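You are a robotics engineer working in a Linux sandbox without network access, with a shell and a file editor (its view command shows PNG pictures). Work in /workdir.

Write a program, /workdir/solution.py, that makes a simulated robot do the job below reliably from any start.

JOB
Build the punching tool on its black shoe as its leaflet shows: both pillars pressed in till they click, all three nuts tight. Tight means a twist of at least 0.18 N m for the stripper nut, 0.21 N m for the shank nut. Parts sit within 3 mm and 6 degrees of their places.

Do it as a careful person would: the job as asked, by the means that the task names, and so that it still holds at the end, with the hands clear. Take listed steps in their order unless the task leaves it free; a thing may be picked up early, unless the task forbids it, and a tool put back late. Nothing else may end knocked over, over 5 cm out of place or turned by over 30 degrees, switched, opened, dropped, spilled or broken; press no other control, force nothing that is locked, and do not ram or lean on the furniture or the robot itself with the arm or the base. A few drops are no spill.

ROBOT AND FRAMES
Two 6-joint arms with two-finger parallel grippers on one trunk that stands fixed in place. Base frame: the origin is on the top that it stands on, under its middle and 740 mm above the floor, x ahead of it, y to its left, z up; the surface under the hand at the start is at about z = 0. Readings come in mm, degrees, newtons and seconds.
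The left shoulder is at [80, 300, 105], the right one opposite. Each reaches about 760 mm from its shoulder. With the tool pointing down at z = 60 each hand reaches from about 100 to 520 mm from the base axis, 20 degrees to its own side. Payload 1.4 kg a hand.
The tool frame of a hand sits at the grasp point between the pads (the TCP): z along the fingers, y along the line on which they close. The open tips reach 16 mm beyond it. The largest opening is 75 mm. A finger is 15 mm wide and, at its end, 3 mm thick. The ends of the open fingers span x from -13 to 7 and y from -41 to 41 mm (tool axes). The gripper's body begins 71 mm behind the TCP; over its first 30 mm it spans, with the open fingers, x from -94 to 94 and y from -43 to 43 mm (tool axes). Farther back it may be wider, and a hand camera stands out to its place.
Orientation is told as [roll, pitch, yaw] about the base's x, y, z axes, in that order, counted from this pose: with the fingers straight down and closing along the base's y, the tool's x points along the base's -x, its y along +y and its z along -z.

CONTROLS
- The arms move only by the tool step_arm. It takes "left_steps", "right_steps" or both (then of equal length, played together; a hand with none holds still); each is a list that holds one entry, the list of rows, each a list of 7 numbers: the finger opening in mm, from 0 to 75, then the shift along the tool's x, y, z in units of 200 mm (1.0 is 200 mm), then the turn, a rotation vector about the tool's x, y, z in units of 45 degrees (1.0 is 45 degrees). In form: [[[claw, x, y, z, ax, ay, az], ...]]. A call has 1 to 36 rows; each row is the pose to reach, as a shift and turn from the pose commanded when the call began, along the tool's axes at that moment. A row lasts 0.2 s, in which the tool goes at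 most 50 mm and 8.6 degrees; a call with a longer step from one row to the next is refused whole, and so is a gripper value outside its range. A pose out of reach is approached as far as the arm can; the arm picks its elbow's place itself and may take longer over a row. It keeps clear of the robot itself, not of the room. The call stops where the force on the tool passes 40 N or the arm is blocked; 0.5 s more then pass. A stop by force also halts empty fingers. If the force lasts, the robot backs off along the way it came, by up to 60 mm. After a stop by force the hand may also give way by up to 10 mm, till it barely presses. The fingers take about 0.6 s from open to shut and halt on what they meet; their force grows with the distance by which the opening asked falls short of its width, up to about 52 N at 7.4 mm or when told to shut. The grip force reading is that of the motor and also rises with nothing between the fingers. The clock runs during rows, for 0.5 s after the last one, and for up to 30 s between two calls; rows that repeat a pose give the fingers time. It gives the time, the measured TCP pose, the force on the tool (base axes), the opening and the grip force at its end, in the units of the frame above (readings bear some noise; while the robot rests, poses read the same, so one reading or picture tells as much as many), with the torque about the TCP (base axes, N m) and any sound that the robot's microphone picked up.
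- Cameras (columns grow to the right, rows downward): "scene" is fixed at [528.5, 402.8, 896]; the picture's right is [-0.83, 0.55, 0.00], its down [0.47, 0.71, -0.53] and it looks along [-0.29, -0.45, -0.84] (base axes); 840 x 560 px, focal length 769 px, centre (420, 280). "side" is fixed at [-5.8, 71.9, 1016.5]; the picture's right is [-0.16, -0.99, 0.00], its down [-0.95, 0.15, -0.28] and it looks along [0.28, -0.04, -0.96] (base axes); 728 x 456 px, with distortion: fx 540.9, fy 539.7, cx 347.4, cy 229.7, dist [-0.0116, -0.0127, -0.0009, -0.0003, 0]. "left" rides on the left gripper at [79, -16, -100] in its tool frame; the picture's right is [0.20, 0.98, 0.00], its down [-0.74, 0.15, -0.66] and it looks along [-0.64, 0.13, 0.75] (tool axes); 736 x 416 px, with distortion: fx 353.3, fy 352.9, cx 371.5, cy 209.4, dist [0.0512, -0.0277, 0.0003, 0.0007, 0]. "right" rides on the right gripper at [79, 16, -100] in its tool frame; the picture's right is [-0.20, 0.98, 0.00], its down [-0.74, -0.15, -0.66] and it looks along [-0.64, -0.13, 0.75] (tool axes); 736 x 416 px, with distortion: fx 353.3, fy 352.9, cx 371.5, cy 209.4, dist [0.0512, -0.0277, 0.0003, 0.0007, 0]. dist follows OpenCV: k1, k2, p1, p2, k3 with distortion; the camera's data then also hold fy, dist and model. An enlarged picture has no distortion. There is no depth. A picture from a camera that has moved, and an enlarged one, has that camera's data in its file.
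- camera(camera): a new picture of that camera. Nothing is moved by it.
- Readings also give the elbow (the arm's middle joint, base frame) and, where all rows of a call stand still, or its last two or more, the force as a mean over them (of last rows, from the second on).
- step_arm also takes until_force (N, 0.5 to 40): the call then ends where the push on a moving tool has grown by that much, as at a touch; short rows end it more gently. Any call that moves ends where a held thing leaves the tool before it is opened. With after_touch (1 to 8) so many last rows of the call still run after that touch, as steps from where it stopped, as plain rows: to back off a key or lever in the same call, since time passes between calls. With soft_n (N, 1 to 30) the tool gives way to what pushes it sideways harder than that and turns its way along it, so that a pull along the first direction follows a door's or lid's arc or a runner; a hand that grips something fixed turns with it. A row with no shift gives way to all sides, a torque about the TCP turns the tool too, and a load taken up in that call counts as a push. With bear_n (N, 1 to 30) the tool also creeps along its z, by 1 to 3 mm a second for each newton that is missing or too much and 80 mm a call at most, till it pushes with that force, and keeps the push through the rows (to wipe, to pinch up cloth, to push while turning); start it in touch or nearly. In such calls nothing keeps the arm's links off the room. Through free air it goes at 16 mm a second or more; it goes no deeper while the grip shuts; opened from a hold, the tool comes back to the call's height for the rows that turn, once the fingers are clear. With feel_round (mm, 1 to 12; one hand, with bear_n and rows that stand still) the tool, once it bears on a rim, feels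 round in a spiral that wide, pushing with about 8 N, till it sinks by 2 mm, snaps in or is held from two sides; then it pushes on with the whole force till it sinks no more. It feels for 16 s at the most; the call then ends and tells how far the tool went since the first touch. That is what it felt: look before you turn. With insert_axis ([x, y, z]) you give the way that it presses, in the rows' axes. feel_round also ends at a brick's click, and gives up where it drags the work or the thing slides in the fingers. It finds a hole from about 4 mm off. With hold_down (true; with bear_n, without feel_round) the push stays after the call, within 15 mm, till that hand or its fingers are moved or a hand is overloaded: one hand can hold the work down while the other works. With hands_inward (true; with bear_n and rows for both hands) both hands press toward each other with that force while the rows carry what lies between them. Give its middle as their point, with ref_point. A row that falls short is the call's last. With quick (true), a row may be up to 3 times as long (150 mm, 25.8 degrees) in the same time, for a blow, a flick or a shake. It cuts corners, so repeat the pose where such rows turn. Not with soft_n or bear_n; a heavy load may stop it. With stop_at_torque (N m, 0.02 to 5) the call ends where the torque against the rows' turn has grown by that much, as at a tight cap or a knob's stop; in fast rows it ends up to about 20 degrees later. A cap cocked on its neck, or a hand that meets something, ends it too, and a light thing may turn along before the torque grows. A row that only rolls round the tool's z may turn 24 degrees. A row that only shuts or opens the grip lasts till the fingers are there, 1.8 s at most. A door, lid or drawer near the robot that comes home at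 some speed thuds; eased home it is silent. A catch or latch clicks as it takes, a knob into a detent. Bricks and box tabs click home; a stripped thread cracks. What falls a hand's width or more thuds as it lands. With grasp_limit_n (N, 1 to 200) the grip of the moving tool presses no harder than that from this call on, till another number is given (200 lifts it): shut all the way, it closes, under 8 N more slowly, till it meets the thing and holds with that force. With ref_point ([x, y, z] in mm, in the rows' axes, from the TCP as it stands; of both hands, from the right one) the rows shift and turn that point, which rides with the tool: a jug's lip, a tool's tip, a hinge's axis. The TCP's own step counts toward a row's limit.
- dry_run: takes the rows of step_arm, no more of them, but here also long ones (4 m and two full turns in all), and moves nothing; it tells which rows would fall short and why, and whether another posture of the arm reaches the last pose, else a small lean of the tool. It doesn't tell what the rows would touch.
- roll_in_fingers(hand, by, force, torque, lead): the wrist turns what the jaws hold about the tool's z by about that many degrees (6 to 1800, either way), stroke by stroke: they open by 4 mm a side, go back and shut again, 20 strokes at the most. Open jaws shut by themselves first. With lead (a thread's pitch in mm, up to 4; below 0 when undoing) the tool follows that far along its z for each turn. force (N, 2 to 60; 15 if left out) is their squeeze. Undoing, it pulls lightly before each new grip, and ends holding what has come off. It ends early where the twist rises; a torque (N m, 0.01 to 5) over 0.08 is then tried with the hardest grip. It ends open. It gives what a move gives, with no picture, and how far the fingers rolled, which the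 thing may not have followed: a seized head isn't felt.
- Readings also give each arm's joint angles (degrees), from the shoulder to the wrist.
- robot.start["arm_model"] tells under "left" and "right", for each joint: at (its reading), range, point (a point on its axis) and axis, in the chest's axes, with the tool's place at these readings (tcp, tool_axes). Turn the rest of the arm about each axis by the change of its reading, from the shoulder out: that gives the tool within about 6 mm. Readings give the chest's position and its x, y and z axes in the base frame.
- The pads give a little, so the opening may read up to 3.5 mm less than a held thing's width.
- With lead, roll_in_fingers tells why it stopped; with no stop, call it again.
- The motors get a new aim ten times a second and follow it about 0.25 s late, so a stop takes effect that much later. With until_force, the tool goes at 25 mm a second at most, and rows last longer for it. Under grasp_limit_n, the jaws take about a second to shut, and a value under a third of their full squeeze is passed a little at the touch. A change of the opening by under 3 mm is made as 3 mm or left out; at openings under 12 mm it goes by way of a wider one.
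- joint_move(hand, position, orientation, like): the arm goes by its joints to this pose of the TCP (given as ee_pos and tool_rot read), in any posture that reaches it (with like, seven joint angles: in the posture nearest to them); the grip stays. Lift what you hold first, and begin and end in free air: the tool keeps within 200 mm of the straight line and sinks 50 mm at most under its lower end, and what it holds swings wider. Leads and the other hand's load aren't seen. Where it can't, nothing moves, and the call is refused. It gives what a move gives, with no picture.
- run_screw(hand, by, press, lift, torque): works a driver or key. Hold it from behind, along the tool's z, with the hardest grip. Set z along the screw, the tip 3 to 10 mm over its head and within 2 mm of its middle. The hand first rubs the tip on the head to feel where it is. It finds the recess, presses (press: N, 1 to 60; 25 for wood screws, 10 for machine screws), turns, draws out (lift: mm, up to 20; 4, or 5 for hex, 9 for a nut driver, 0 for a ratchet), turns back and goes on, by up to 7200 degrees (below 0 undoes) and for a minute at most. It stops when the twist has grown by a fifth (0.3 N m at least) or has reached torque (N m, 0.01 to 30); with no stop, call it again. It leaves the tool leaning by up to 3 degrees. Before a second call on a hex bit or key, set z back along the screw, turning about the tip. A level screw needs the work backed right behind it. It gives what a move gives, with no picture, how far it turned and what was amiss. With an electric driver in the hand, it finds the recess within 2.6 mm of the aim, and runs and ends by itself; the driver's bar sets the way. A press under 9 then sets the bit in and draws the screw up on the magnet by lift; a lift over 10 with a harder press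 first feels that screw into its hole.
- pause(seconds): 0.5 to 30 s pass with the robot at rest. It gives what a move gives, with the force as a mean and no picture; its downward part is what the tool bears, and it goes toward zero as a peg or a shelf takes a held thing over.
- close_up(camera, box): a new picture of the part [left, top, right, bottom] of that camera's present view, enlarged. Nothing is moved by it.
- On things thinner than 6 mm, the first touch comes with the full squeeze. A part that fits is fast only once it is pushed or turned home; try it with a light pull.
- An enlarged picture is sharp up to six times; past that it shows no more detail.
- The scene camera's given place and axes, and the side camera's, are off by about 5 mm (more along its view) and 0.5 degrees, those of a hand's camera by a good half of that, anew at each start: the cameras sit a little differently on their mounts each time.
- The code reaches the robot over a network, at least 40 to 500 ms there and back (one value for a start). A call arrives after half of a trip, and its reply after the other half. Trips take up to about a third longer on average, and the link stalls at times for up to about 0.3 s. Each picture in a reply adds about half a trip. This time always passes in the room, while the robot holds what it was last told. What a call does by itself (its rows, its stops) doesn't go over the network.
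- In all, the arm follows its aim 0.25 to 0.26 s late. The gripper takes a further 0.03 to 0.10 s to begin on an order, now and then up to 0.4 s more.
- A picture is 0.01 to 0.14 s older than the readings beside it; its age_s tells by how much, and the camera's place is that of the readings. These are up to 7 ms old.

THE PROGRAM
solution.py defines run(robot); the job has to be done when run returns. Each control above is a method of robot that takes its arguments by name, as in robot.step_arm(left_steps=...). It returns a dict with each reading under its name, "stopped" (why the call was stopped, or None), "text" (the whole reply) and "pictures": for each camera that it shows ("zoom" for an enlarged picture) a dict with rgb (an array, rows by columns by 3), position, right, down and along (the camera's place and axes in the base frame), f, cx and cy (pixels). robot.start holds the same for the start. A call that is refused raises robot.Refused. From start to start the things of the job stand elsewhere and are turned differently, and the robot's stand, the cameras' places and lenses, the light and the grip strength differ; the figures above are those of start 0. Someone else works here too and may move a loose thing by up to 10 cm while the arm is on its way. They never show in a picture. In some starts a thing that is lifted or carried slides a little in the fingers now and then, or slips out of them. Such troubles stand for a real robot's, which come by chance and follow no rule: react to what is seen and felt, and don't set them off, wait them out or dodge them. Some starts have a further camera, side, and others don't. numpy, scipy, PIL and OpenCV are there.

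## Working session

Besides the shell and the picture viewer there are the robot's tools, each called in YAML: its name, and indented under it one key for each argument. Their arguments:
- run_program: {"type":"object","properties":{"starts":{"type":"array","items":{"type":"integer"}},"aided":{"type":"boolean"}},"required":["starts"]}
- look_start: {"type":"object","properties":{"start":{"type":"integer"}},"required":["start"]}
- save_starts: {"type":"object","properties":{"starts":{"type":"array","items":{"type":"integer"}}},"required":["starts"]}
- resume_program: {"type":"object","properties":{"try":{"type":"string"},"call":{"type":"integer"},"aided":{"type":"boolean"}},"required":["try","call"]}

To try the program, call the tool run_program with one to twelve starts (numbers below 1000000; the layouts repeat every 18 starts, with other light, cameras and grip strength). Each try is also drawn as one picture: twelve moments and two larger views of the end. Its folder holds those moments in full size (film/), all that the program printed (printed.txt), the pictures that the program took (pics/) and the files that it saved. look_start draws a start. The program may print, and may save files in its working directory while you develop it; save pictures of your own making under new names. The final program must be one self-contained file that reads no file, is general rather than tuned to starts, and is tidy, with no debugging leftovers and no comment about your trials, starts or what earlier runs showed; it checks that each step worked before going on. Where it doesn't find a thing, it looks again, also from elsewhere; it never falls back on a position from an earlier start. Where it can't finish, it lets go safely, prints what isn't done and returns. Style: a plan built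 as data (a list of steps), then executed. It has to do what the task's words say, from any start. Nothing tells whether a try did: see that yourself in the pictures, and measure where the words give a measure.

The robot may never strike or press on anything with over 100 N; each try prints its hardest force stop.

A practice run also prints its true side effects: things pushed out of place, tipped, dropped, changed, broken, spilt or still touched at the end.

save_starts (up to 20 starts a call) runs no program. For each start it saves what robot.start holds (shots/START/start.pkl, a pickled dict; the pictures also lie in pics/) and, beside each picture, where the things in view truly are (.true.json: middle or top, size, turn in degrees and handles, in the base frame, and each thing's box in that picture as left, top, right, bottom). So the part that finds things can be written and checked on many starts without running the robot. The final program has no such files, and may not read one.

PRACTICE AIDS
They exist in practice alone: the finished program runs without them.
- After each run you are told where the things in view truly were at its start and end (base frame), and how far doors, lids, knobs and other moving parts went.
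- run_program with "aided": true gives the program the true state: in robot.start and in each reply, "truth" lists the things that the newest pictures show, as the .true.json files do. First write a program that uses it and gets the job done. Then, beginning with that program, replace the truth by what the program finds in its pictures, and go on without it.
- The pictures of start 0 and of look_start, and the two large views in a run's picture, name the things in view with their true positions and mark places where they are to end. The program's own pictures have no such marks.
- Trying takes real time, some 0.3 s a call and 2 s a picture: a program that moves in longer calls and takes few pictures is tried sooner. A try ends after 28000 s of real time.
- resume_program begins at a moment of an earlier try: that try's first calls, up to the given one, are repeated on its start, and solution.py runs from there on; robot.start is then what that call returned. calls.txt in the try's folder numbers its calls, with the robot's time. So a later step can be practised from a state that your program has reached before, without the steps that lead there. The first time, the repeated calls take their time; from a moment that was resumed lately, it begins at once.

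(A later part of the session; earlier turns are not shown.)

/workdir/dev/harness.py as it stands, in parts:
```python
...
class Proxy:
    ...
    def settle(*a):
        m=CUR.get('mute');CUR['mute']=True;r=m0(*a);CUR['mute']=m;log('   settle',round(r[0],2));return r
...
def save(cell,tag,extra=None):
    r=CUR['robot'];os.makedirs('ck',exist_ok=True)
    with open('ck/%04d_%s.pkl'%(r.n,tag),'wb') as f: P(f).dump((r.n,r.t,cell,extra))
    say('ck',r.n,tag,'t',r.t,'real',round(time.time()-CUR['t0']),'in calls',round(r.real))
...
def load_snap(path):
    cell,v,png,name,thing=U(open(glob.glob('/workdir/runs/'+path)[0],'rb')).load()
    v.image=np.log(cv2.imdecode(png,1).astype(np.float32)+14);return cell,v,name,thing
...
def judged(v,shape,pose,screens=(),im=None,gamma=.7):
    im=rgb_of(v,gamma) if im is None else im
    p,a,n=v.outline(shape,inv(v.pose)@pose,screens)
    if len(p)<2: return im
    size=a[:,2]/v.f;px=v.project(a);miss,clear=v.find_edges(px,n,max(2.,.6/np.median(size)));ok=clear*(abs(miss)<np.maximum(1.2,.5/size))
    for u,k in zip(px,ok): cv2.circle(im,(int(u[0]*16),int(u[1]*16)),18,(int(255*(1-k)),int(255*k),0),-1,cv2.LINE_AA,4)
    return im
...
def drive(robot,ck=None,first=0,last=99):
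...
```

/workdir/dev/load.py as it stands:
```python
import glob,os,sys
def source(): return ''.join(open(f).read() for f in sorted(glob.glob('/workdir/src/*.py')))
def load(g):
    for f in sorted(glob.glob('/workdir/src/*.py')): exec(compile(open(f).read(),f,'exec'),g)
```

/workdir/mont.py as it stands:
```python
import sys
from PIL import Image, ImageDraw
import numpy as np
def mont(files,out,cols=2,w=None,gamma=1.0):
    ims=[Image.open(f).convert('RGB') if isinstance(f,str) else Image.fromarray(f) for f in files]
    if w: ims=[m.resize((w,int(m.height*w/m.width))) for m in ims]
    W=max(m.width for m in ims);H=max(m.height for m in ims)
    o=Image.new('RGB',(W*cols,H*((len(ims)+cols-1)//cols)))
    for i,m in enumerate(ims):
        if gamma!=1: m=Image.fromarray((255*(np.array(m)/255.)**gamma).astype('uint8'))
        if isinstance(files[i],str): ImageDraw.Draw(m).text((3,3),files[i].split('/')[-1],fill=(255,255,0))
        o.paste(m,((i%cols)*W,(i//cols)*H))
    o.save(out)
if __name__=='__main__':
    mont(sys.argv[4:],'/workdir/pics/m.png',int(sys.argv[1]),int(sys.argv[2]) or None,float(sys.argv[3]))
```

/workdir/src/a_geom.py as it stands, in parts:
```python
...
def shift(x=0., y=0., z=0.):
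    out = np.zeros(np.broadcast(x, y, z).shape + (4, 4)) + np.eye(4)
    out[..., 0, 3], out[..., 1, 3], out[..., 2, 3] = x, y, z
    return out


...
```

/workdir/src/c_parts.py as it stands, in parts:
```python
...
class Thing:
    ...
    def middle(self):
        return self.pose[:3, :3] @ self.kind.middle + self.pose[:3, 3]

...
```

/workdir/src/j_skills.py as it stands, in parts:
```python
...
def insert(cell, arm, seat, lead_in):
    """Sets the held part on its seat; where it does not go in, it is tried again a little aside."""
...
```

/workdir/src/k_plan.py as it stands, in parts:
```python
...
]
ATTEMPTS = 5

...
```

```bash
cd /workdir && cat dev/harness.py dev/lg.sh dev/ed.py; ls runs/043_start76/ck runs/043_start79/ck runs/040_start58/ck
```

```text
"""Practice only: logging proxy, overlays, checkpoints, truth."""
import sys,pickle,json,glob,time,os,io
sys.path.insert(0,'/workdir/dev');sys.path.insert(0,'/workdir')
from load import load
load(globals())
from mont import mont
from PIL import Image
np.set_printoptions(suppress=True,linewidth=200,precision=2)
LOG=None;DRY=0;G=globals()
def log(*a):
    global LOG
    if LOG is None: LOG=open('log.txt','a')
    print(*a,file=LOG,flush=True)
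def say(*a): print(*a,flush=True);log('>>',*a)
class Proxy:
    def __init__(s,robot): s.r=robot;s.start=robot.start;s.Refused=robot.Refused;s.n=0;s.truth=[];s.t=robot.start.get('time_s',0);s.last=robot.start;s.real=0
    def __getattr__(s,name):
        f=getattr(s.r,name)
        def call(**kw):
            t=time.time();r=f(**kw);s.n+=1;s.real+=time.time()-t
            if 'truth' in r and r.get('pictures'): s.truth=r['truth']
            if 'time_s' in r:
                s.t=r['time_s'];s.last=r;h=kw.get('hand') or ('left' if 'left_steps' in kw else 'right')
                extra=[l for l in r['text'].split('\n') if not l.startswith(('time_s','left_','right_','chest')) and 'joints allow' not in l]
                log(s.n,name,h,'t',s.t,'rows',len(kw.get(h+'_steps',[[]])[0]),{k:v for k,v in kw.items() if 'steps' not in k and k not in('hand','position','orientation')} or '',r[h+'_ee_pos'],r[h+'_tool_rot'],'F',r[h+'_force'],'T',r[h+'_ft_torque'],'w',r[h+'_width'],r[h+'_grip_force'],r['stopped'] or '',' | '.join(extra))
            elif name=='dry_run':
                s.n-=DRY
                if 'every row' not in r['text']: log(s.n,'VET',r['text'][:250].replace('\n',' '))
            else: log(s.n,name,kw)
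            return r
        return call
KINDS={k.name:k for k in G.values() if isinstance(k,Kind)}
KINDS['row of the leaflets']=BACKDROP
NAMES={'die shoe':SHOE,'die spring':SPRING,'round die':DIE,'stripper bar':BAR,'punch plate':PLATE,'round punch':PUNCH,'guide pillar':PILLAR,'stripper nut':NUT,'shank nut':SHANK}
def true_pose(t):
    k=NAMES[t['name']];c=t['centre'];yaw=t['yaw']*DEG
    if t['tilt']>45:
        p=on_table(k.lying,0,0,yaw+(np.pi if k is SHANK else 0));m=p[:3,:3]@k.middle+p[:3,3];return shift(c[0]-m[0],c[1]-m[1])@p
    return shift(c[0],c[1],t['foot_top_z'][0])@turn('z',yaw+(np.pi/2 if k is BAR else 0))
def truth_things(truth):
    out=[Thing(NAMES[t['name']],true_pose(t)) for t in truth if t['name'] in NAMES]
    p=[t for t in out if t.kind is PUNCH][0].pose[:3,3]
    return out+[Thing(RACK,on_table(RACK.standing,p[0],p[1],np.pi/2)),Thing(LEAFLET,shift(p[0]+115,p[1]-199)),Thing(LEAFLET,shift(p[0]+112,p[1]+395))]
def layout_truth(n):
    T={}
    for f in glob.glob(f'/workdir/shots/{n%18}/pics/*.true.json'):
        for t in json.load(open(f))['things']: T[(t['name'],tuple(t['centre']))]=t
    return list(T.values())
def start_number(): return int(os.getcwd().split('start')[-1].split('_')[0])
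def rgb_of(view,gamma=.7): return np.ascontiguousarray((255*((np.exp(view.image)-14).clip(0,255)/255)**gamma).astype('uint8'))
def draw(im,view,shape,pose,screens=(),col=(0,255,0)):
    p,a,n=view.outline(shape,pose,screens)
    for u in view.project(a): cv2.circle(im,(int(u[0]*16),int(u[1]*16)),14,col,-1,cv2.LINE_AA,4)
    return im
CUR={}
def watch():
    f0=G['fit']
    def fit(sightings,start,*a,**k):
        x,C=f0(sightings,start,*a,**k)
        if CUR.get('mute'): return x,C
        os.makedirs('fits',exist_ok=True);n=CUR['robot'].n
        for v in {s.view for s in sightings}:
            im=CUR['im'] if CUR.get('view') is v else rgb_of(v)
            for s in sightings:
                if s.view is v: draw(im,v,s.shape,s.place(x),s.screens)
            CUR['im'],CUR['view']=im,v
            Image.fromarray(im).save('fits/%04d.jpg'%n,quality=88)
        pickle.dump([(s.view.pose,s.place(x),s.support,next((k.name for k in KINDS.values() if k.shape is s.shape),None),s.view.screens[0][1] if s.view.screens else None) for s in sightings],open('fits/%04d.pkl'%n,'ab'))
        log('   fit',x[:3],np.degrees(x[3:6]),'sd',np.sqrt(np.diag(C))[:3],'sup',[(round(s.support,2),s.count) for s in sightings])
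        return x,C
    G['fit']=fit
    s0=Cell.snap
    def snap(cell,camera,*a,**k):
        v=s0(cell,camera,*a,**k);os.makedirs('snaps',exist_ok=True);w=copy.copy(v);w.image=None;w.answers={}
        jpg=cv2.imencode('.png',np.rint(np.exp(v.image)-14).clip(0,255).astype('uint8'))[1] if CUR.get('keep',True) else None
        with open('snaps/%04d_%s.pkl'%(CUR['robot'].n,sys._getframe(1).f_code.co_name),'wb') as f: P(f).dump((cell,w,jpg,camera.name,CUR.get('subject')))
        return v
    Cell.snap=snap
    l0=Cell.look_at
    def look_at(cell,arm,thing,*a,**k):
        CUR['subject']=thing;m=thing.middle;r=l0(cell,arm,thing,*a,**k);log('LOOK',thing.kind.name,m,thing.middle-m,r,thing.propped);CUR['subject']=None;return r
    Cell.look_at=look_at
    c0=Cell.check_seat
    def check_seat(cell,arm,thing,lead_in,doubts):
        CUR['subject']=thing;m=CUR.get('mute');CUR['mute']=True;r=c0(cell,arm,thing,lead_in,doubts);CUR['mute']=m;log('   doubts',[round(d[0]) for d in doubts]);log('SEAT',thing.kind.name,r,thing.seat is not None);CUR['subject']=None;return r
    Cell.check_seat=check_seat
    n0=G['next_leg']
    def next_leg(*a):
        t=time.time();l=n0(*a);log('LEG',l.thing.kind.name,l.arm.name,'tilt',round(l.grasp.tilt/DEG),'cost',round(l.cost,1),'seat' if l.end.seat is not None else l.end.pose[:3,3],'%.0fs'%(time.time()-t));return l
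    G['next_leg']=next_leg
    p0=Arm.play
    def play(arm,*a,**k):
        r=p0(arm,*a,**k);i=CUR.get('ins')
        if i and i.arm is arm and arm.held is i.thing and i.height<i.lead_in+8: log('   AT',(inv(i.cell.shoe.pose@i.seat)@arm.held.pose)[:3,3].round(1),sys._getframe(1).f_code.co_name)
        return r
    Arm.play=play
    i0=Insertion.__init__
    def init(s,*a): i0(s,*a);CUR['ins']=s
    Insertion.__init__=init
    m0=Cell.settle
    def settle(*a):
        m=CUR.get('mute');CUR['mute']=True;r=m0(*a);CUR['mute']=m;log('   settle',round(r[0],2));return r
    Cell.settle=settle
class P(pickle.Pickler):
    def persistent_id(s,o):
        if isinstance(o,Proxy): return 'robot'
        if isinstance(o,Kind): return o.name
class U(pickle.Unpickler):
    def persistent_load(s,p): return CUR.get('robot') if p=='robot' else KINDS[p]
    def find_class(s,m,n): return G[n] if n in G and m in('harness','__main__','builtins','dbg') and isinstance(G[n],type) else super().find_class(m,n)
def save(cell,tag,extra=None):
    r=CUR['robot'];os.makedirs('ck',exist_ok=True)
    with open('ck/%04d_%s.pkl'%(r.n,tag),'wb') as f: P(f).dump((r.n,r.t,cell,extra))
    say('ck',r.n,tag,'t',r.t,'real',round(time.time()-CUR['t0']),'in calls',round(r.real))
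def restore(path):
    n,t,cell,extra=U(open(glob.glob('/workdir/runs/'+path)[0],'rb')).load()
    if CUR.get('robot'): CUR['robot'].n=n
    for a in cell.arms: a.__dict__.setdefault('heard','');a.__dict__.setdefault('barred',np.zeros((0,6)))
    cell.__dict__.setdefault('anchor',levelled(cell.shoe) if hasattr(cell.shoe,'propped') else None)
    for t in cell.things: t.__dict__.setdefault('propped',False)
    return cell,extra
def load_snap(path):
    cell,v,png,name,thing=U(open(glob.glob('/workdir/runs/'+path)[0],'rb')).load()
    v.image=np.log(cv2.imdecode(png,1).astype(np.float32)+14);return cell,v,name,thing
def begin(robot):
    CUR['robot']=Proxy(robot);CUR['t0']=time.time();watch();return CUR['robot']
def off(arm,goal): 
    e=inv(goal)@arm.tool;return np.r_[arm.tool[:3,3]-goal[:3,3],np.degrees(step_of(e)[3:])]
def gauge(c,T):
    S=[t for t in T if t.kind is SHOE][0].pose
    if S[:2,0]@c.shoe.pose[:2,0]<0: S=S@turn('z',np.pi)
    return c.shoe.pose@inv(S)
def report(c,T):
    Gg=gauge(c,T);o=['G%s'%np.rint(step_of(Gg)[[0,1,5]]*[1,1,573]).astype(int)]
    for t in c.things:
        L=[x for x in T if x.kind is t.kind]
        if L and t.kind is not SHOE and t.seat is None:
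            x=min(L,key=lambda x:norm(x.middle-t.middle));d=t.middle-Thing(t.kind,Gg@x.pose).middle
            o.append('%s%s%s%s'%(t.kind.name.split()[-1][:5] if t.kind is not SHANK else 'shank','P'*int(t.propped),np.rint(d).astype(int),'' if not t.on_its_side else 'a%d'%(angle_between(t.pose[:3,2],x.pose[:3,2])/DEG)))
    return ' '.join(o)
def judged(v,shape,pose,screens=(),im=None,gamma=.7):
    im=rgb_of(v,gamma) if im is None else im
    p,a,n=v.outline(shape,inv(v.pose)@pose,screens)
    if len(p)<2: return im
    size=a[:,2]/v.f;px=v.project(a);miss,clear=v.find_edges(px,n,max(2.,.6/np.median(size)));ok=clear*(abs(miss)<np.maximum(1.2,.5/size))
    for u,k in zip(px,ok): cv2.circle(im,(int(u[0]*16),int(u[1]*16)),18,(int(255*(1-k)),int(255*k),0),-1,cv2.LINE_AA,4)
    return im
def snaps(pat,kinds=None):
    for f in sorted(glob.glob('/workdir/runs/'+pat)):
        f=f[len('/workdir/runs/'):];cell,v,name,thing=load_snap(f)
        if kinds is None or (thing and thing.kind in kinds): yield f,cell,v,name,thing
def true_for(f,cell,thing):
    T=truth_things(layout_truth(int(f.split('start')[1].split('/')[0].split('_')[0])));Gg=gauge(cell,T)
    return min([Thing(t.kind,Gg@t.pose) for t in T if t.kind is thing.kind],key=lambda t:norm(t.middle-thing.middle))

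import traceback
def drive(robot,ck=None,first=0,last=99):
    robot=begin(robot);CUR['keep']=True
    if ck: cell,first=restore(ck)
    else: cell=Cell(robot)
    notes=[]
    for k,step in list(enumerate(PLAN))[first:last]:
        log('STEP',k,step.what)
        for attempt in range(ATTEMPTS):
            try:
                if attempt: G['recover'](cell)
                if attempt==2: G['check_parts'](cell)
                step.action(cell,*step.arguments);break
            except Exception as e:
                if not isinstance(e,Trouble): log(traceback.format_exc())
                say('!',k,robot.n,str(e)[:100],'/'.join(f.name for f in traceback.extract_tb(e.__traceback__)[1:5]))
                os.makedirs('ck',exist_ok=True)
                with open('ck/%04d_trouble.pkl'%robot.n,'wb') as f: P(f).dump((robot.n,robot.t,cell,k))
        else:
            say('GAVE UP at',k,step.what)
            with contextlib.suppress(Trouble,robot.Refused): G['recover'](cell)
            return cell
        os.makedirs('ck',exist_ok=True)
        with open('ck/%04d_s%02d.pkl'%(robot.n,k+1),'wb') as f: P(f).dump((robot.n,robot.t,cell,k+1))
        log('ck',robot.n,k+1,'t',robot.t,'real',round(time.time()-CUR['t0']))
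        if k==1: log(report(cell,truth_things(layout_truth(start_number()))))
    say('DONE t',robot.t,'real',round(time.time()-CUR['t0']));return cell
#!/bin/bash
# usage: lg.sh run from to
awk -v a=$2 -v b=$3 '/^[0-9]+ /{n=$1} n>=a&&n<=b' /workdir/runs/$1/log.txt | sed -E "s/, .insert_axis.: \[[^]]*\]//; s/ step_arm//; s/\{'camera': //; s/ T \[[^]]*\]//; s/ sd \[[^]]*\]//; s/the commanded pose is now the measured one//" | cut -c1-${4:-190}
def sub(p,*pairs):
    p='/workdir/'+p;s=open(p).read()
    for a,b in zip(pairs[::2],pairs[1::2]):
        assert a in s,(p,a)
        s=s.replace(a,b)
    open(p,'w').write(s)
def between(p,a,b,new):
    p='/workdir/'+p;s=open(p).read();i=s.index(a);j=s.index(b,i) if b else len(s)
    open(p,'w').write(s[:i]+new+s[j:])
runs/040_start58/ck:
0056_s01.pkl
0144_s02.pkl
0175_s03.pkl
0207_s04.pkl
0232_s05.pkl
0284_s06.pkl
0296_trouble.pkl
0341_s07.pkl
0391_s08.pkl
0426_s09.pkl
0440_s10.pkl
0486_trouble.pkl
0490_trouble.pkl
0512_trouble.pkl
0516_trouble.pkl
0518_trouble.pkl

runs/043_start76/ck:
0057_s01.pkl
0142_s02.pkl
0169_s03.pkl
0181_trouble.pkl
0226_s04.pkl
0251_s05.pkl
0304_s06.pkl
0313_trouble.pkl
0353_s07.pkl
0426_s08.pkl
0454_s09.pkl
0471_s10.pkl
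0480_trouble.pkl
0544_s11.pkl
0561_s12.pkl
0608_s13.pkl
0612_trouble.pkl
0644_s14.pkl
0760_trouble.pkl
0790_trouble.pkl
0862_trouble.pkl
0886_trouble.pkl
0921_trouble.pkl

runs/043_start79/ck:
0056_s01.pkl
0290_trouble.pkl
0426_s02.pkl
0458_s03.pkl
0486_s04.pkl
0496_trouble.pkl
0539_s05.pkl
0594_s06.pkl
0619_s07.pkl
0675_s08.pkl
0706_s09.pkl
0725_s10.pkl
0778_s11.pkl
0796_s12.pkl
0822_s13.pkl
0876_s14.pkl
0928_s15.pkl
0957_s16.pkl
0993_s17.pkl
1045_s18.pkl
1047_s19.pkl
```

```bash
cd /workdir && sed -i 's/^ATTEMPTS = 5/ATTEMPTS = 8/' src/k_plan.py && cat > solution.py <<'E'
import sys;sys.path.insert(0,'/workdir/dev')
from harness import *
def run(robot): drive(robot,ck='043_start79/ck/*_s04.pkl',last=6)
E
cat src/h_grasp.py src/i_route.py src/c_parts.py
```

```text
# ---------------------------------------------------------------- choosing grasps

APPROACH, HOVER = 50., 15.
# How the open fingers may come round a part: their opening beyond its width, their offset from its middle,
# and by how much a finger's back may brush a neighbour of a lying part.
ENTRIES = [(20, 0, 0), (13, 0, 0), (8, 0, 0), (8, -3, 0), (8, 3, 0), (8, -3, 3.5), (8, 3, 3.5)]


class Grasp:
    """A way to hold a kind of part: at one of its grips or aside from it, leaning about the line of closing."""

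    def __init__(self, kind, height, width, depth, tilt, aside=0.):
        self.kind, self.width, self.tilt, self.aside = kind, width, tilt, aside
        along, across = (aside, 0) if kind.round else (0, aside)
        tips = 1.5 + depth * abs(np.cos(tilt)) + 6 * abs(np.sin(tilt))  # they must not stick out beyond the part
        height = max(height + along, tips) if np.cos(tilt) > -.01 else min(height + along, kind.size[2] - tips)
        self.hand = shift(x=across, z=height) @ turn('y', tilt) @ TOOL_DOWN @ shift(z=depth - 16)


@functools.cache
def grasps_for(kind):
    """All grasps in which the hand touches the part with its pads alone."""
    tilts = np.arange(-135, 136, 5 if kind is SHANK else 7.5) * DEG
    holds = [(grip, 0) for grip in kind.grips] + [(kind.grips[0], aside) for aside in kind.asides]
    grasps = [Grasp(kind, *grip, tilt, aside) for (grip, aside), tilt in itertools.product(holds, tilts)]

    def fits(grasp):
        balls = hand_balls('left', grasp.width + 2)
        return (kind.shape.distance(carry(grasp.hand, balls[:, :3])) > balls[:, 3]).all()
    return list(filter(fits, grasps))


def crowding(arm, q, things, opening, offset, brush):
    """What the nearness of other things costs, for pairs of joint angles and the hand offset along its closing."""
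    centres, radii = body_balls(arm, q, opening)
    centres += offset * forward(arm.base, q)[..., None, :3, 1]
    gap, floor = gaps(centres, radii, things), centres[..., 2] - radii
    fingers = gap[..., radii < 6].min((0, 2))
    body = np.minimum(gap, floor)[..., radii > 6].min((0, 2))
    cost = 4 * np.exp(-fingers.clip(0) / 2.5) - fingers.clip(-9, 0) + 4 * np.exp(-body.clip(0) / 7)
    return np.where((fingers > .3 - brush) & (body > 2) & (floor.min((0, 2)) > .2), cost, np.inf)


class Options:
    """How well an arm can hold a part at a pose, for each grasp and each spin round the part's axis.

    rise is how far the hand has to move off from there: straight up if it carries the part.
    """

    def __init__(self, arm, grasps, pose, things, rise, carried):
        upright = abs(pose[2, 2]) > .9
        spins = np.arange(0, 360, 15 if grasps[0].kind.round and upright else 180) * DEG
        if not upright:
            spins = (spins + np.array([[0], [-15], [15]]) * DEG).ravel()
        tools = pose @ turn('z', spins) @ np.array([grasp.hand for grasp in grasps])[:, None]
        q = joints_for(arm.base, np.array([tools, shift(z=rise) @ tools if carried else backed_off(tools, rise)]))
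        spare = arm.spare(q).min(0)
        within_reach = (spare > 2 * DEG) & (tools[..., 2, 2] < -.1)
        widths = np.array([[grasp.width] for grasp in grasps])
        entries = np.array([(9, 0, 0)] if carried else ENTRIES[:-2] if upright else ENTRIES)
        costs = np.full((len(entries), *spare.shape), np.inf)
        for (cost, (play, offset, brush)), width in itertools.product(zip(costs, entries), np.unique(widths)):
            least = 8 / play + abs(offset) + 3 * brush
            live = within_reach & (widths == width) & (costs.min(0) > least)
            if live.any():
                cost[live] = least + crowding(arm, q[:, live], things, width + play, offset, brush)
        play, offset, _ = np.moveaxis(entries[costs.argmin(0)], -1, 0)
        self.tools, self.opening = tools @ shift(y=offset), widths + play
        self.cost = (costs.min(0) + 3 * np.exp(-spare.clip(0) / (6 * DEG)) + 2 * (1 + tools[..., 2, 2])
                     + 12 * tools[..., 2, 1] ** 2 + 6 * (1 + (tools @ arm.mount)[..., 2, 2]) ** 2)
        self.best = self.cost.min(1)


# ---------------------------------------------------------------- planning a part's way

RELAY_COST, EASY = 3., 8.


class Station:
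    """A pose on a part's way, with what it costs each arm to hold the part there in each grasp."""

    def __init__(self, cell, thing, pose, rise=APPROACH, carried=False, seat=None):
        self.pose, self.seat = pose, seat
        grasps, others = grasps_for(thing.kind), cell.all_but(thing)
        self.costs = np.array([Options(arm, grasps, pose, others, rise, carried).best for arm in cell.arms])
        self.costs += [np.inf if grasp.aside and carried else abs(grasp.aside) / 30 for grasp in grasps]


class Leg:
    """The best way to carry a part from one station to another in one grasp."""

    def __init__(self, cell, thing, start, end):
        total = start.costs + end.costs
        arm, grasp = np.unravel_index(np.argmin(total), total.shape)
        self.thing, self.end, self.cost = thing, end, total[arm, grasp]
        self.arm, self.grasp = cell.arms[arm], grasps_for(thing.kind)[grasp]


def free_rests(cell, thing):
    """Poses for a part on the table, in each of three zones and for each heading where it has most room."""
    kind, balls, rests = thing.kind, load_balls(thing.kind), []
    lies = kind.lying is not None and (kind.size[2] > 50 or thing.pose[2, 2] < .9)
    short = 7.5 * DEG * (thing.pose[2, 2] < -.9)  # from its head, the hand cannot turn a part quite onto its side
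    stances = [(yaw, about(kind.lying[2, 3] * UP, [0, 0, 0, 0, short, 0]) @ kind.lying)
               for yaw in range(0, 360, 45) if lies]
    stances += [(yaw, kind.standing) for yaw in ([0] if kind.round else range(0, 180, 45)) if kind.size[2] < 50]
    for (yaw, stance), zone in itertools.product(stances, (-300, -110, 80)):
        x, y = np.mgrid[150:441:20, zone - 90:zone + 91:20].reshape(2, -1)
        poses = on_table(stance, x, y, yaw * DEG)
        gap = gaps(carry(poses, balls[:, :3]), balls[:, 3], cell.all_but(thing), 60.).min(1)
        best = np.argmax(gap - .08 * np.hypot(x - 300, y - zone))
        if gap[best] > 20:
            rests.append(poses[best])
    return rests


def first_leg(cell, things, seats, lead_in):
    """How to begin the cheapest way of one of the parts to one of the seats, with up to two rests."""
    starts = [Station(cell, thing, levelled(thing)) for thing in things]
    ends = [Station(cell, things[0], cell.shoe.pose @ seat, lead_in + HOVER, True, seat) for seat in seats]
    ways = [[Leg(cell, thing, start, end)] for thing, start in zip(things, starts) for end in ends]

    def cost(way):
        return sum(leg.cost + RELAY_COST for leg in way) - RELAY_COST

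    for thing, start in zip(things, starts):
        if min(map(cost, ways)) > EASY and np.isfinite(start.costs).any():
            rests = [Station(cell, thing, pose) for pose in free_rests(cell, thing)]
            firsts = [Leg(cell, thing, start, rest) for rest in rests]
            lasts = [min((Leg(cell, thing, rest, end) for end in ends), key=lambda leg: leg.cost) for rest in rests]
            for (first, one), (other, last) in itertools.product(zip(firsts, rests), zip(rests, lasts)):
                ways.append([first, last] if one is other else [first, Leg(cell, thing, one, other), last])
    best = min(ways, key=cost)
    if not np.isfinite(cost(best)):
        raise NoWay(f'there is no way to bring the {things[0].kind.name} to its seat')
    return best[0]


def next_leg(cell, things, seats, lead_in):
    """The next carry towards a seat; a neighbour that leans on one of the parts or hems them in goes first."""
    def gap(other):
        balls = load_balls(other.kind)
        return gaps(carry(other.pose, balls[:, :3]), balls[:, 3], things, 60.).min()

    neighbours = sorted((other for other in cell.loose() if other not in things and gap(other) < 60), key=gap)
    if not any(other.propped and gap(other) < 3 for other in neighbours):
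        with contextlib.suppress(NoWay):
            return first_leg(cell, things, seats, lead_in)
    for other in neighbours:
        start = Station(cell, other, levelled(other))
        legs = [Leg(cell, other, start, Station(cell, other, pose)) for pose in free_rests(cell, other)]
        if any(np.isfinite(leg.cost) for leg in legs):
            return min(legs, key=lambda leg: leg.cost)
    return first_leg(cell, things, seats, lead_in)


# ---------------------------------------------------------------- the things, as measured

SHOE_TOP, STUD_Y, BORE_X = 20., 30., 55.


def shoe_shape():
    shape = Shape(2.5).block((-75, -45, 0), (75, 45, SHOE_TOP)).ring(14, SHOE_TOP)
    for sign in (-1, 1):
        shape.ring(8.2, SHOE_TOP, sign * BORE_X)
        shape.lathe([(7, SHOE_TOP), (7, 34), (3, 34), (3, 53.5), (2, 55)], 0, sign * STUD_Y, (1, 4))
    return shape


def bar_shape():
    shape = Shape().block((-43, -13, 0), (43, 13, 10)).ring(4.5, 10)
    return shape.ring(3.7, 10, -STUD_Y).ring(3.7, 10, STUD_Y)


def plate_shape():
    shape = Shape(2.5).block((-75, -22, 0), (75, 22, 16)).lathe([(9.5, 16), (9.5, 26)], rings=(1,))
    return shape.ring(5.6, 26).ring(8.3, 16, -BORE_X).ring(8.3, 16, BORE_X)


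def nut_shape():
    """The edge of its boss counts most, since only that tells its underside from its top."""
    shape = Shape(1.5).lathe([(7.9, 0), (7.9, 4.6), (12.85, 4.6), (12.85, 13.5), (12.4, 14)], rings=(1, 2, 4))
    return shape.ring(3.9, 14).ring(4.3, 0).ring(7.9, 0, weight=4)


def spring_shape():
    shape = Shape(1.5).lathe([(13, 3.5), (13, 41)], rings=())
    shape.corners[:, 2] = np.repeat([0, 44], 4)
    for z, bulge in itertools.product((3.5, 41.2), (-2, 2)):
        shape.ring(10.85, z, bulge=bulge)
    return shape


def rack_shape():
    return Shape(2.5).block((-71, -20, 0), (71, 20, 34)).ring(8.7, 34, -48).ring(8.7, 34, 48)


def leaflet_shape(half):
    face = [(0, -half, 0), (0, half, 0), (150, half, 265), (150, -half, 265)]
    return Shape(8.).line(*face, face[0]).hull(face + [(193, -half, 0), (193, half, 0)])


@functools.cache
def hand_shape(opening):
    """The two fingers and the gripper's body in the tool frame, with the fingers' outlines."""
    shape = Shape(1.5)
    for sign in (-1, 1):
        def at(*corners):
            return [(x, sign * (y + opening / 2), z) for x, y, z in corners]
        shape.line(*at((7, 23, -50), (6.8, 7.2, -11.5), (6.3, 2.7, 16), (6.3, 0, 16),
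                       (-5.7, 0, 16), (-25.8, 0, -10), (-43.2, 0, -35)))
        middle = [(6.8, 0, -11.5), (6.8, 7.2, -11.5), (-27, 0, -11.5), (-27, 7.2, -11.5)]
        upper = [(7, 0, -50), (7, 23, -50), (-60, 0, -50), (-60, 23, -50)]
        shape.hull(at((6.3, 0, 16), (6.3, 2.7, 16), (-5.7, 0, 16), (-5.7, 2.7, 16), *middle))
        shape.hull(at(*middle, *upper))
        shape.hull(at(*upper, *itertools.product((7, -94), (0, 25), (-60, -72))))
    return shape.block((-94, -45, -100), (10, 45, -64), edges=False)


# colours: (brightness, redness, yellowness), as logarithms against the grey table
BLACK, STEEL, PAPER, WOOD = (-.95, 0, -.04), (.15, 0, .02), (.45, .02, .05), (0, .25, .36)
RED, ORANGE, YELLOW = (-.6, .88, .07), (-.2, .49, .46), (-.15, .22, .82)


class Kind:
    """What all things of one sort share. Their frame stands at the foot, with z up when fitted.

    grips: (height on the axis, width there, how far the fingertips reach past that point).
    asides: how far from the first grip a long part may also be held, though only to lay it down elsewhere.
    lying: (height of the axis at the foot, its slope) for a round part on its side; lies: it is laid out so.
    overturns: it may land on its head when it falls.
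    drop: from how far above its seat it may be let go. knurl: the height at which a nut's rim begins.
    """

    def __init__(self, name, shape, colour=None, mass=0., grips=(), lying=None, asides=(), lies=False,
                 overturns=False, foot=0., drop=3., knurl=0.):
        self.name, self.shape, self.colour, self.mass = name, shape, colour, mass
        self.grips, self.asides, self.drop, self.knurl = grips, asides, drop, knurl
        self.round = not shape.hulls
        self.middle = (shape.corners.min(0) + shape.corners.max(0)) / 2
        self.size = np.ptp(shape.corners, axis=0)
        self.standing = shift(z=foot)
        self.lying = lying and shift(-self.middle[2], 0, lying[0]) @ turn('y', np.pi / 2 + lying[1] * DEG)
        overturned = shift(z=self.size[2]) @ turn('x', np.pi)
        self.stances = [self.standing] + [self.lying] * bool(lying) + [overturned] * overturns
        self.usual = self.lying if lies else self.standing


SHOE = Kind('shoe', shoe_shape(), BLACK)
RACK = Kind('rack', rack_shape(), WOOD)
LEAFLET = Kind('leaflet', leaflet_shape(210), PAPER)
DIE = Kind('die', Shape(1.5).lathe([(14, 0), (14, 21), (13, 22)]).ring(4.2, 22),
           STEEL, .09, [(17.5, 27, 5)], (13.5, 0))
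BAR = Kind('stripper bar', bar_shape(), ORANGE, .17, [(5.5, 26, 4)], asides=(-34, -18, 18, 34))
NUT = Kind('stripper nut', nut_shape(), YELLOW, .04, [(8, 25, 5)], (12.6, 0), overturns=True, drop=1.7, knurl=4.5)
PILLAR = Kind('pillar', Shape(1.5).lathe([(8, 0), (8, 14), (13, 14), (13, 18), (8.1, 18), (8.1, 93.5), (6, 99)],
                                         rings=(0, 2, 3, 4, 6)),
              STEEL, .17, [(48, 16, 7), (62, 16, 7), (78, 16, 7)], (14.2, 3.8), asides=(-42, -20, 40), lies=True)
SPRING = Kind('spring', spring_shape(), YELLOW, .04, [(28, 25, 7)], (12.5, 0), drop=5)
PLATE = Kind('punch plate', plate_shape(), RED, .22, [(7.5, 44, 5.5)], asides=(-34, -18, 18, 34))
PUNCH = Kind('punch', Shape(1.).lathe([(4, 0), (4, 11), (5, 11), (5, 55), (7.55, 55), (7.55, 64), (6.8, 65)],
                                      rings=(4, 5, 6)), STEEL, .04, [(61, 15, 4.5)], (4, -3.6), foot=4, drop=6)
SHANK = Kind('shank nut', Shape(1.5).lathe([(15, 0), (15, 23), (13.5, 24.5), (9.5, 24.5), (9.5, 43.2), (8.5, 44.2)],
                                           rings=(0, 1, 2, 4, 5)).ring(11.2, 0),
             BLACK, .12, [(14, 29, 7), (37, 18, 7)], (14.5, 0), lies=True, overturns=True, drop=1.7, knurl=11)
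POLE = Kind('camera pole', Shape(9.).lathe([(52, 0), (52, 45), (42, 45), (42, 80), (24, 80), (24, 900)]))
FOOT = Kind('foot of an arm', Shape(9.).block((-40, -102, 0), (40, 102, 6)).lathe([(48, 0), (48, 140)]))
BACKDROP = Kind('row in which leaflets may stand', leaflet_shape(900))
WALL = Kind('wall behind the leaflets', Shape().block((0, -900, 0), (99, 1200, 900), edges=False))
SIDE_FENCE = Kind('end of the work place', Shape().block((-400, -99, 0), (900, 0, 700), edges=False))
UNSEEN = Kind('room of parts not yet seen', Shape().block((130, -520, 0), (600, 420, 70), edges=False))


class Thing:
    def __init__(self, kind, pose):
        self.kind, self.pose = kind, pose
        self.seat = None  # its pose in the shoe's frame, once it is fitted
        self.fast = False  # it has clicked in or is screwed tight
        self.propped = False  # it rests on something other than the table

    @property
    def middle(self):
        return self.pose[:3, :3] @ self.kind.middle + self.pose[:3, 3]

    @property
    def corners(self):
        return carry(self.pose, self.kind.shape.corners)

    @property
    def on_its_side(self):
        return abs(self.pose[2, 2]) < .9

    def overlaps(self, things):
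        return gaps((self.corners + 2 * self.middle) / 3, 0., things).min() < 0
```

resume_program:
  try: "043_start79"
  call: 486

```text
start 79: the program ran to its end; ended at 808 s after 115 calls; force stops 0; side effects: none; picture: runs/045_start79/film.png
truly, at the start (base frame, mm): die shoe middle [179.0, 35.0, 28.0], turned -5.0 degrees; die spring middle [332.0, 62.0, 22.0], turned -141.0 degrees; die spring middle [277.0, 264.0, 22.0], turned -126.0 degrees; round die middle [293.0, -22.0, 11.0], turned -81.0 degrees; stripper bar middle [323.0, -381.0, 5.0], turned 121.0 degrees; punch plate middle [309.0, -208.0, 13.0], turned 100.0 degrees; round punch middle [400.0, 145.0, 37.0], turned -90.0 degrees; guide pillar middle [436.0, 153.0, 11.0], turned -92.0 degrees; stripper nut middle [417.0, -103.0, 7.0], turned -108.0 degrees; guide pillar middle [336.0, 249.0, 11.0], turned 8.0 degrees; stripper nut middle [135.0, -197.0, 7.0], turned -138.0 degrees; shank nut middle [89.0, -134.0, 15.0], turned 129.0 degrees; round stone middle [384.0, 322.0, 10.0], turned -90.0 degrees; hexagon stone middle [386.0, 378.0, 9.0], turned -76.0 degrees; small round stone middle [332.0, 350.0, 9.0], turned -90.0 degrees; hexagon stone middle [278.0, 320.0, 9.0], turned -50.0 degrees
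truly, at the end (base frame, mm): die shoe middle [179.0, 35.0, 28.0], turned -5.0 degrees; die spring middle [257.0, 107.0, 22.0], turned -143.0 degrees; die spring middle [277.0, 264.0, 22.0], turned -126.0 degrees; round die middle [179.0, 36.0, 21.0], turned 155.0 degrees; stripper bar middle [179.0, 35.0, 39.0], turned 175.0 degrees; punch plate middle [309.0, -208.0, 13.0], turned 100.0 degrees; round punch middle [400.0, 145.0, 37.0], turned -90.0 degrees; guide pillar middle [436.0, 153.0, 11.0], turned -92.0 degrees; stripper nut middle [402.0, -99.0, 13.0], turned -99.0 degrees; guide pillar middle [336.0, 249.0, 11.0], turned 8.0 degrees; stripper nut middle [177.0, 6.0, 51.0], turned -165.0 degrees; shank nut middle [89.0, -134.0, 15.0], turned 129.0 degrees; hexagon stone middle [278.0, 320.0, 9.0], turned -50.0 degrees; small round stone middle [332.0, 350.0, 9.0], turned -90.0 degrees; round stone middle [384.0, 322.0, 10.0], turned -90.0 degrees; square stone middle [280.0, 380.0, 9.0], turned -70.0 degrees
! 4 498 the stripper nut has slipped out of the fingers mount/attempt/insert/travel
DONE t 808.1 real 213
```

```bash
cd /workdir && grep -E "^(LEG|LOOK|SEAT|STEP|>>)|settle" runs/045_start79/log.txt | cut -c1-150; ls runs/045_start79/snaps; cat dev/raw.py
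```

```text
STEP 4 put on the first stripper nut
LEG stripper nut right tilt 15 cost 2.0 seat 1s
   settle 0.86
LOOK stripper nut [ 421.3  -101.55    6.84] [-0.58 -0.41 -0.  ] True False
>> ! 4 498 the stripper nut has slipped out of the fingers mount/attempt/insert/travel
   settle 0.91
LOOK stripper nut [407.5 -95.   12.6] [-0.92 -2.63 -0.11] True False
LEG stripper nut left tilt 22 cost 2.3 seat 0s
   settle 0.84
LOOK stripper nut [ 137.77 -196.88    6.36] [-0.29  0.33  0.84] True False
SEAT stripper nut True True
STEP 5 tighten the first stripper nut
>> DONE t 808.1 real 213
0490_look_at.pkl
0496_take.pkl
0505_scan.pkl
0510_scan.pkl
0513_scan.pkl
0516_look_at.pkl
0522_look_at.pkl
0528_take.pkl
0532_look.pkl
0535_look.pkl
0545_check_seat.pkl
0549_go_in.pkl
# raw snaps: cols width run n1 n2 ...
from harness import *
ims=[];run=None
for a in sys.argv[3:]:
    if '_' in a: run=a;continue
    cell,v,name,thing=load_snap('%s/snaps/%04d_*'%(run,int(a)));fn='/tmp/%s_%s.png'%(run[-2:],a);Image.fromarray(rgb_of(v,.85)).save(fn);ims.append(fn)
os.system('cd /workdir; python mont.py %s %s 1 '%tuple(sys.argv[1:3])+' '.join(ims))
```

```bash
cd /workdir && ls runs/045_start79/ck && tail -3 runs/045_start79/calls.txt && cat > solution.py <<'E'
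import sys;sys.path.insert(0,'/workdir/dev')
from harness import *
def run(robot): drive(robot,ck='045_start79/ck/*_s06.pkl',last=8)
E
```

```text
0498_trouble.pkl
0545_s05.pkl
0601_s06.pkl
599 806.8 s step_arm
600 806.9 s dry_run
601 808.1 s step_arm
```

resume_program:
  try: "045_start79"
  call: 601

```text
start 79: the program ran to its end; ended at 893 s after 67 calls; force stops 0; side effects: punch spring1 is still touched; picture: runs/046_start79/film.png
truly, at the start (base frame, mm): die shoe middle [179.0, 35.0, 28.0], turned -5.0 degrees; die spring middle [332.0, 62.0, 22.0], turned -141.0 degrees; die spring middle [277.0, 264.0, 22.0], turned -126.0 degrees; round die middle [293.0, -22.0, 11.0], turned -81.0 degrees; stripper bar middle [323.0, -381.0, 5.0], turned 121.0 degrees; punch plate middle [309.0, -208.0, 13.0], turned 100.0 degrees; round punch middle [400.0, 145.0, 37.0], turned -90.0 degrees; guide pillar middle [436.0, 153.0, 11.0], turned -92.0 degrees; stripper nut middle [417.0, -103.0, 7.0], turned -108.0 degrees; guide pillar middle [336.0, 249.0, 11.0], turned 8.0 degrees; stripper nut middle [135.0, -197.0, 7.0], turned -138.0 degrees; shank nut middle [89.0, -134.0, 15.0], turned 129.0 degrees; round stone middle [384.0, 322.0, 10.0], turned -90.0 degrees; hexagon stone middle [386.0, 378.0, 9.0], turned -76.0 degrees; small round stone middle [332.0, 350.0, 9.0], turned -90.0 degrees; hexagon stone middle [278.0, 320.0, 9.0], turned -50.0 degrees
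truly, at the end (base frame, mm): die shoe middle [179.0, 35.0, 28.0], turned -5.0 degrees; die spring middle [190.0, 59.0, 97.0], turned 57.0 degrees; die spring middle [277.0, 264.0, 22.0], turned -126.0 degrees; stripper bar middle [179.0, 35.0, 39.0], turned 175.0 degrees; punch plate middle [309.0, -208.0, 13.0], turned 100.0 degrees; round punch middle [400.0, 145.0, 37.0], turned -90.0 degrees; guide pillar middle [436.0, 153.0, 11.0], turned -92.0 degrees; stripper nut middle [294.0, -389.0, 7.0], turned 102.0 degrees; guide pillar middle [336.0, 249.0, 11.0], turned 8.0 degrees; stripper nut middle [176.0, 6.0, 51.0], turned -165.0 degrees; shank nut middle [89.0, -134.0, 15.0], turned 129.0 degrees; hexagon stone middle [278.0, 320.0, 9.0], turned -50.0 degrees; square stone middle [280.0, 380.0, 9.0], turned -70.0 degrees; small round stone middle [332.0, 350.0, 9.0], turned -90.0 degrees; round stone middle [384.0, 322.0, 10.0], turned -90.0 degrees; hexagon stone middle [386.0, 378.0, 9.0], turned -76.0 degrees
! 6 650 the stripper nut is not seen in the fingers mount/attempt/insert/line_up
! 6 654 the right hand has no room to hold the stripper nut recover/set_down/attempt/bring_over
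! 6 656 the right hand has no room to hold the stripper nut recover/set_down/attempt/bring_over
! 6 658 the right hand has no room to hold the stripper nut recover/set_down/attempt/bring_over
! 6 660 the right hand has no room to hold the stripper nut recover/set_down/attempt/bring_over
! 6 662 the right hand has no room to hold the stripper nut recover/set_down/attempt/bring_over
! 6 664 the right hand has no room to hold the stripper nut recover/set_down/attempt/bring_over
! 6 666 the right hand has no room to hold the stripper nut recover/set_down/attempt/bring_over
GAVE UP at 6 put on the second stripper nut
```

```bash
cd /workdir && dev/lg.sh 046_start79 601 652 170; ls runs/046_start79/snaps
```

```text
602 left t 813.0 rows 1  [167.3, 2.9, 87.7] [0.3, 4.6, 51.5] F [-0.4, 1.2, 0.1] w 45.3 0.2  
604 left t 816.0 rows 11  [379.2, -99.6, 68.9] [-3.6, -28.2, -6.2] F [1.8, -3.3, 0.2] w 45.3 0.1  
605 close_up 'left', 'box': [259, 37, 499, 172]}
   settle 0.16
LOOK stripper nut [406.58 -97.63  12.49] [0. 0. 0.] False False
607 left t 820.1 rows 15  [216.3, 352.2, 223.7] [-1.9, -41.5, 19.1] F [1.2, -2.9, 1.8] w 45.3 0.0  
609 right t 823.2 rows 10  [416.8, -71.9, 96.9] [18.5, -23.9, -43.2] F [3.6, 1.5, 1.4] w 24.2 50.2  
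610 close_up 'right', 'box': [102, 0, 392, 164]}
   settle 0.15
LOOK stripper nut [406.58 -97.63  12.49] [0. 0. 0.] False False
612 right t 828.4 rows 20  [422.7, -122.9, 115.4] [1.1, -14.2, 87.9] F [-3.2, -1.5, -2.4] w 24.2 50.4  
613 close_up 'right', 'box': [294, 0, 537, 138]}
   settle 0.09
LOOK stripper nut [406.58 -97.63  12.49] [0. 0. 0.] False False
615 right t 833.0 rows 17  [209.5, -351.8, 212.1] [3.1, -38.3, -24.0] F [0.3, 0.0, 1.1] w 24.2 50.2  
617 left t 837.2 rows 16  [230.0, 91.3, 165.5] [-23.8, 46.5, 52.8] F [-1.8, 1.0, -1.2] w 45.3 0.0  
618 close_up 'left', 'box': [0, 0, 736, 416]}
620 left t 841.4 rows 16  [219.7, 350.3, 224.8] [-2.0, -41.3, 19.6] F [0.0, 0.4, -1.6] w 45.3 0.0  
622 right t 844.1 rows 8  [362.6, -132.2, 247.7] [33.2, 4.2, -25.6] F [-1.1, -0.5, -1.6] w 24.2 50.3  
623 close_up 'right', 'box': [0, 0, 736, 416]}
625 right t 845.9 rows 4  [367.1, -74.6, 224.8] [31.6, 18.0, -47.3] F [1.7, 0.4, 0.6] w 24.2 49.9  
626 close_up 'right', 'box': [0, 0, 736, 416]}
628 right t 849.8 rows 11  [209.0, -348.7, 212.2] [3.6, -37.9, -24.6] F [1.5, 2.9, -1.3] w 24.2 50.0  
630 left t 852.4 rows 8  [257.0, 114.6, 131.5] [-32.4, -1.9, 13.3] F [0.6, 1.9, 1.1] w 45.3 0.0  
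631 close_up 'left', 'box': [350, 28, 576, 156]}
   settle 0.75
LOOK stripper nut [260.  115.   12.6] [ 6.55 -1.35 -0.02] True False
LEG stripper nut right tilt 52 cost 8.8 seat 3s
633 left t 857.8 rows 8  [218.0, 350.4, 224.1] [-1.9, -41.5, 19.3] F [0.1, 2.8, 1.0] w 45.3 0.0  
634 right t 858.8 rows 1  [208.2, -348.5, 211.9] [3.3, -38.1, -24.4] F [-0.8, -1.3, 1.3] w 45.1 0.1  heard: thud
636 right t 862.8 rows 16  [264.6, 80.6, 66.0] [3.9, -36.6, 80.4] F [-2.7, -3.8, -0.3] w 45.1 0.1  
637 close_up 'right', 'box': [251, 13, 497, 153]}
   settle 0.57
LOOK stripper nut [266.55 113.65  12.58] [-7.69  3.98  0.16] True False
LEG stripper nut right tilt 52 cost 8.8 seat 2s
639 right t 866.6 rows 1  [257.7, 82.7, 63.4] [4.4, -36.4, 81.1] F [0.6, 1.1, 0.4] w 45.1 0.1  
640 close_up 'right', 'box': [254, 22, 498, 160]}
   settle 0.61
LOOK stripper nut [258.86 117.63  12.75] [ 0.97 -0.04  0.02] True False
642 right t 868.9 rows 6  [257.6, 100.2, 17.6] [4.8, -36.3, 82.5] F [0.2, 0.4, 1.3] w 45.1 0.1  
643 right t 870.5 rows 1 {'grasp_limit_n': 200} [257.7, 100.4, 16.7] [4.9, -36.3, 82.4] F [-0.9, -0.6, 1.3] w 24.8 49.6  
645 right t 871.8 rows 3  [258.8, 99.1, 55.8] [5.2, -35.9, 82.1] F [-1.5, 0.1, -2.1] w 24.8 50.3  
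646 close_up 'right', 'box': [271, 117, 485, 238]}
   fit [ 2.7  -1.16 -1.19] [-0.   -0.05 -0.  ] sup [(np.float32(0.6), 80)]
   fit [-4.89  0.18  1.97] [-0.   -0.88 -0.01] sup [(np.float32(0.61), 79)]
648 right t 877.7 rows 24  [195.2, 59.0, 86.9] [-8.0, 54.0, -43.2] F [-1.4, -0.6, 0.8] w 24.8 50.1  
650 close_up 'right', 'box': [53, 69, 668, 416]}
   fit [-3.2   0.16 -0.18] [-0.   -0.01 -0.  ] sup [(np.float32(0.29), 80)]
   fit [-10.69  -0.14   9.12] [-0.01  3.01 -0.02] sup [(np.float32(0.39), 75)]
>> ! 6 650 the stripper nut is not seen in the fingers mount/attempt/insert/line_up
651 joint_move left t 879.0 rows 0  [218.1, 350.9, 223.8] [-2.0, -41.4, 19.4] F [0.0, 0.9, -0.5] w 45.3 0.1  
652 joint_move right t 879.8 rows 0  [194.5, 58.4, 86.0] [-8.0, 53.7, -43.0] F [-1.3, 0.1, 0.1] w 24.8 49.6  
0605_look_at.pkl
0610_look_at.pkl
0613_look_at.pkl
0618_scan.pkl
0623_scan.pkl
0626_scan.pkl
0631_look_at.pkl
0637_look_at.pkl
0640_look_at.pkl
0646_take.pkl
0650_look.pkl
```

```bash
cd /workdir && dev/lg.sh 045_start79 496 503 170; cat > /tmp/a.py <<'E'
from harness import *
ims=[]
for n in (631,637,640):
    cell,v,name,thing=load_snap('046_start79/snaps/%04d_*'%n)
    s,pose,pr=cell.settle(v,thing,16);print(s)
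    fn='/tmp/j%d.png'%n;Image.fromarray(judged(v,thing.kind.shape,pose)).save(fn);ims.append(fn)
    sp=Thing(SPRING,shift(*thing.middle[:2]));s,pose,pr=cell.settle(v,sp,16);print(' spring',s,pose[:3,3])
    fn='/tmp/k%d.png'%n;Image.fromarray(judged(v,SPRING.shape,pose)).save(fn);ims.append(fn)
os.system('cd /workdir; python mont.py 2 600 1 '+' '.join(ims))
E
dev/py /tmp/a.py
```

```text
496 close_up 'right', 'box': [272, 111, 487, 232]}
   fit [-1.51 -1.9   9.37] [0.03 0.15 0.03] sup [(np.float32(0.93), 83)]
   fit [ 0.52 -1.09  5.28] [ -0.  -16.3  -0. ] sup [(np.float32(0.88), 66)]
498 right t 638.7 rows 10  [414.0, -103.8, 59.4] [1.1, 13.4, 132.6] F [1.8, 0.8, -0.1] w 0.0 38.6 stopped in row 1 (right hand): the held thing left the tool;  stopped in
>> ! 4 498 the stripper nut has slipped out of the fingers mount/attempt/insert/travel
499 joint_move left t 639.5 rows 0  [219.2, 352.3, 223.2] [-1.8, -41.0, 19.1] F [0.3, -0.4, 0.3] w 36.8 0.1  
500 joint_move right t 640.4 rows 0  [414.4, -103.9, 59.1] [1.1, 13.4, 132.6] F [-0.2, -0.3, -0.3] w 0.0 39.0  
502 right t 646.0 rows 24  [209.7, -350.3, 213.8] [2.9, -38.2, -23.8] F [1.7, 1.1, 1.2] w 0.0 38.2  
0.7528727650642395
 spring 0.780929446220398 [259.72 108.56  -0.28]
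0.5578203201293945
 spring 0.6926320195198059 [259.   114.58  -0.58]
0.6040502786636353
 spring 0.7907704710960388 [259.59 114.4   -0.5 ]
```

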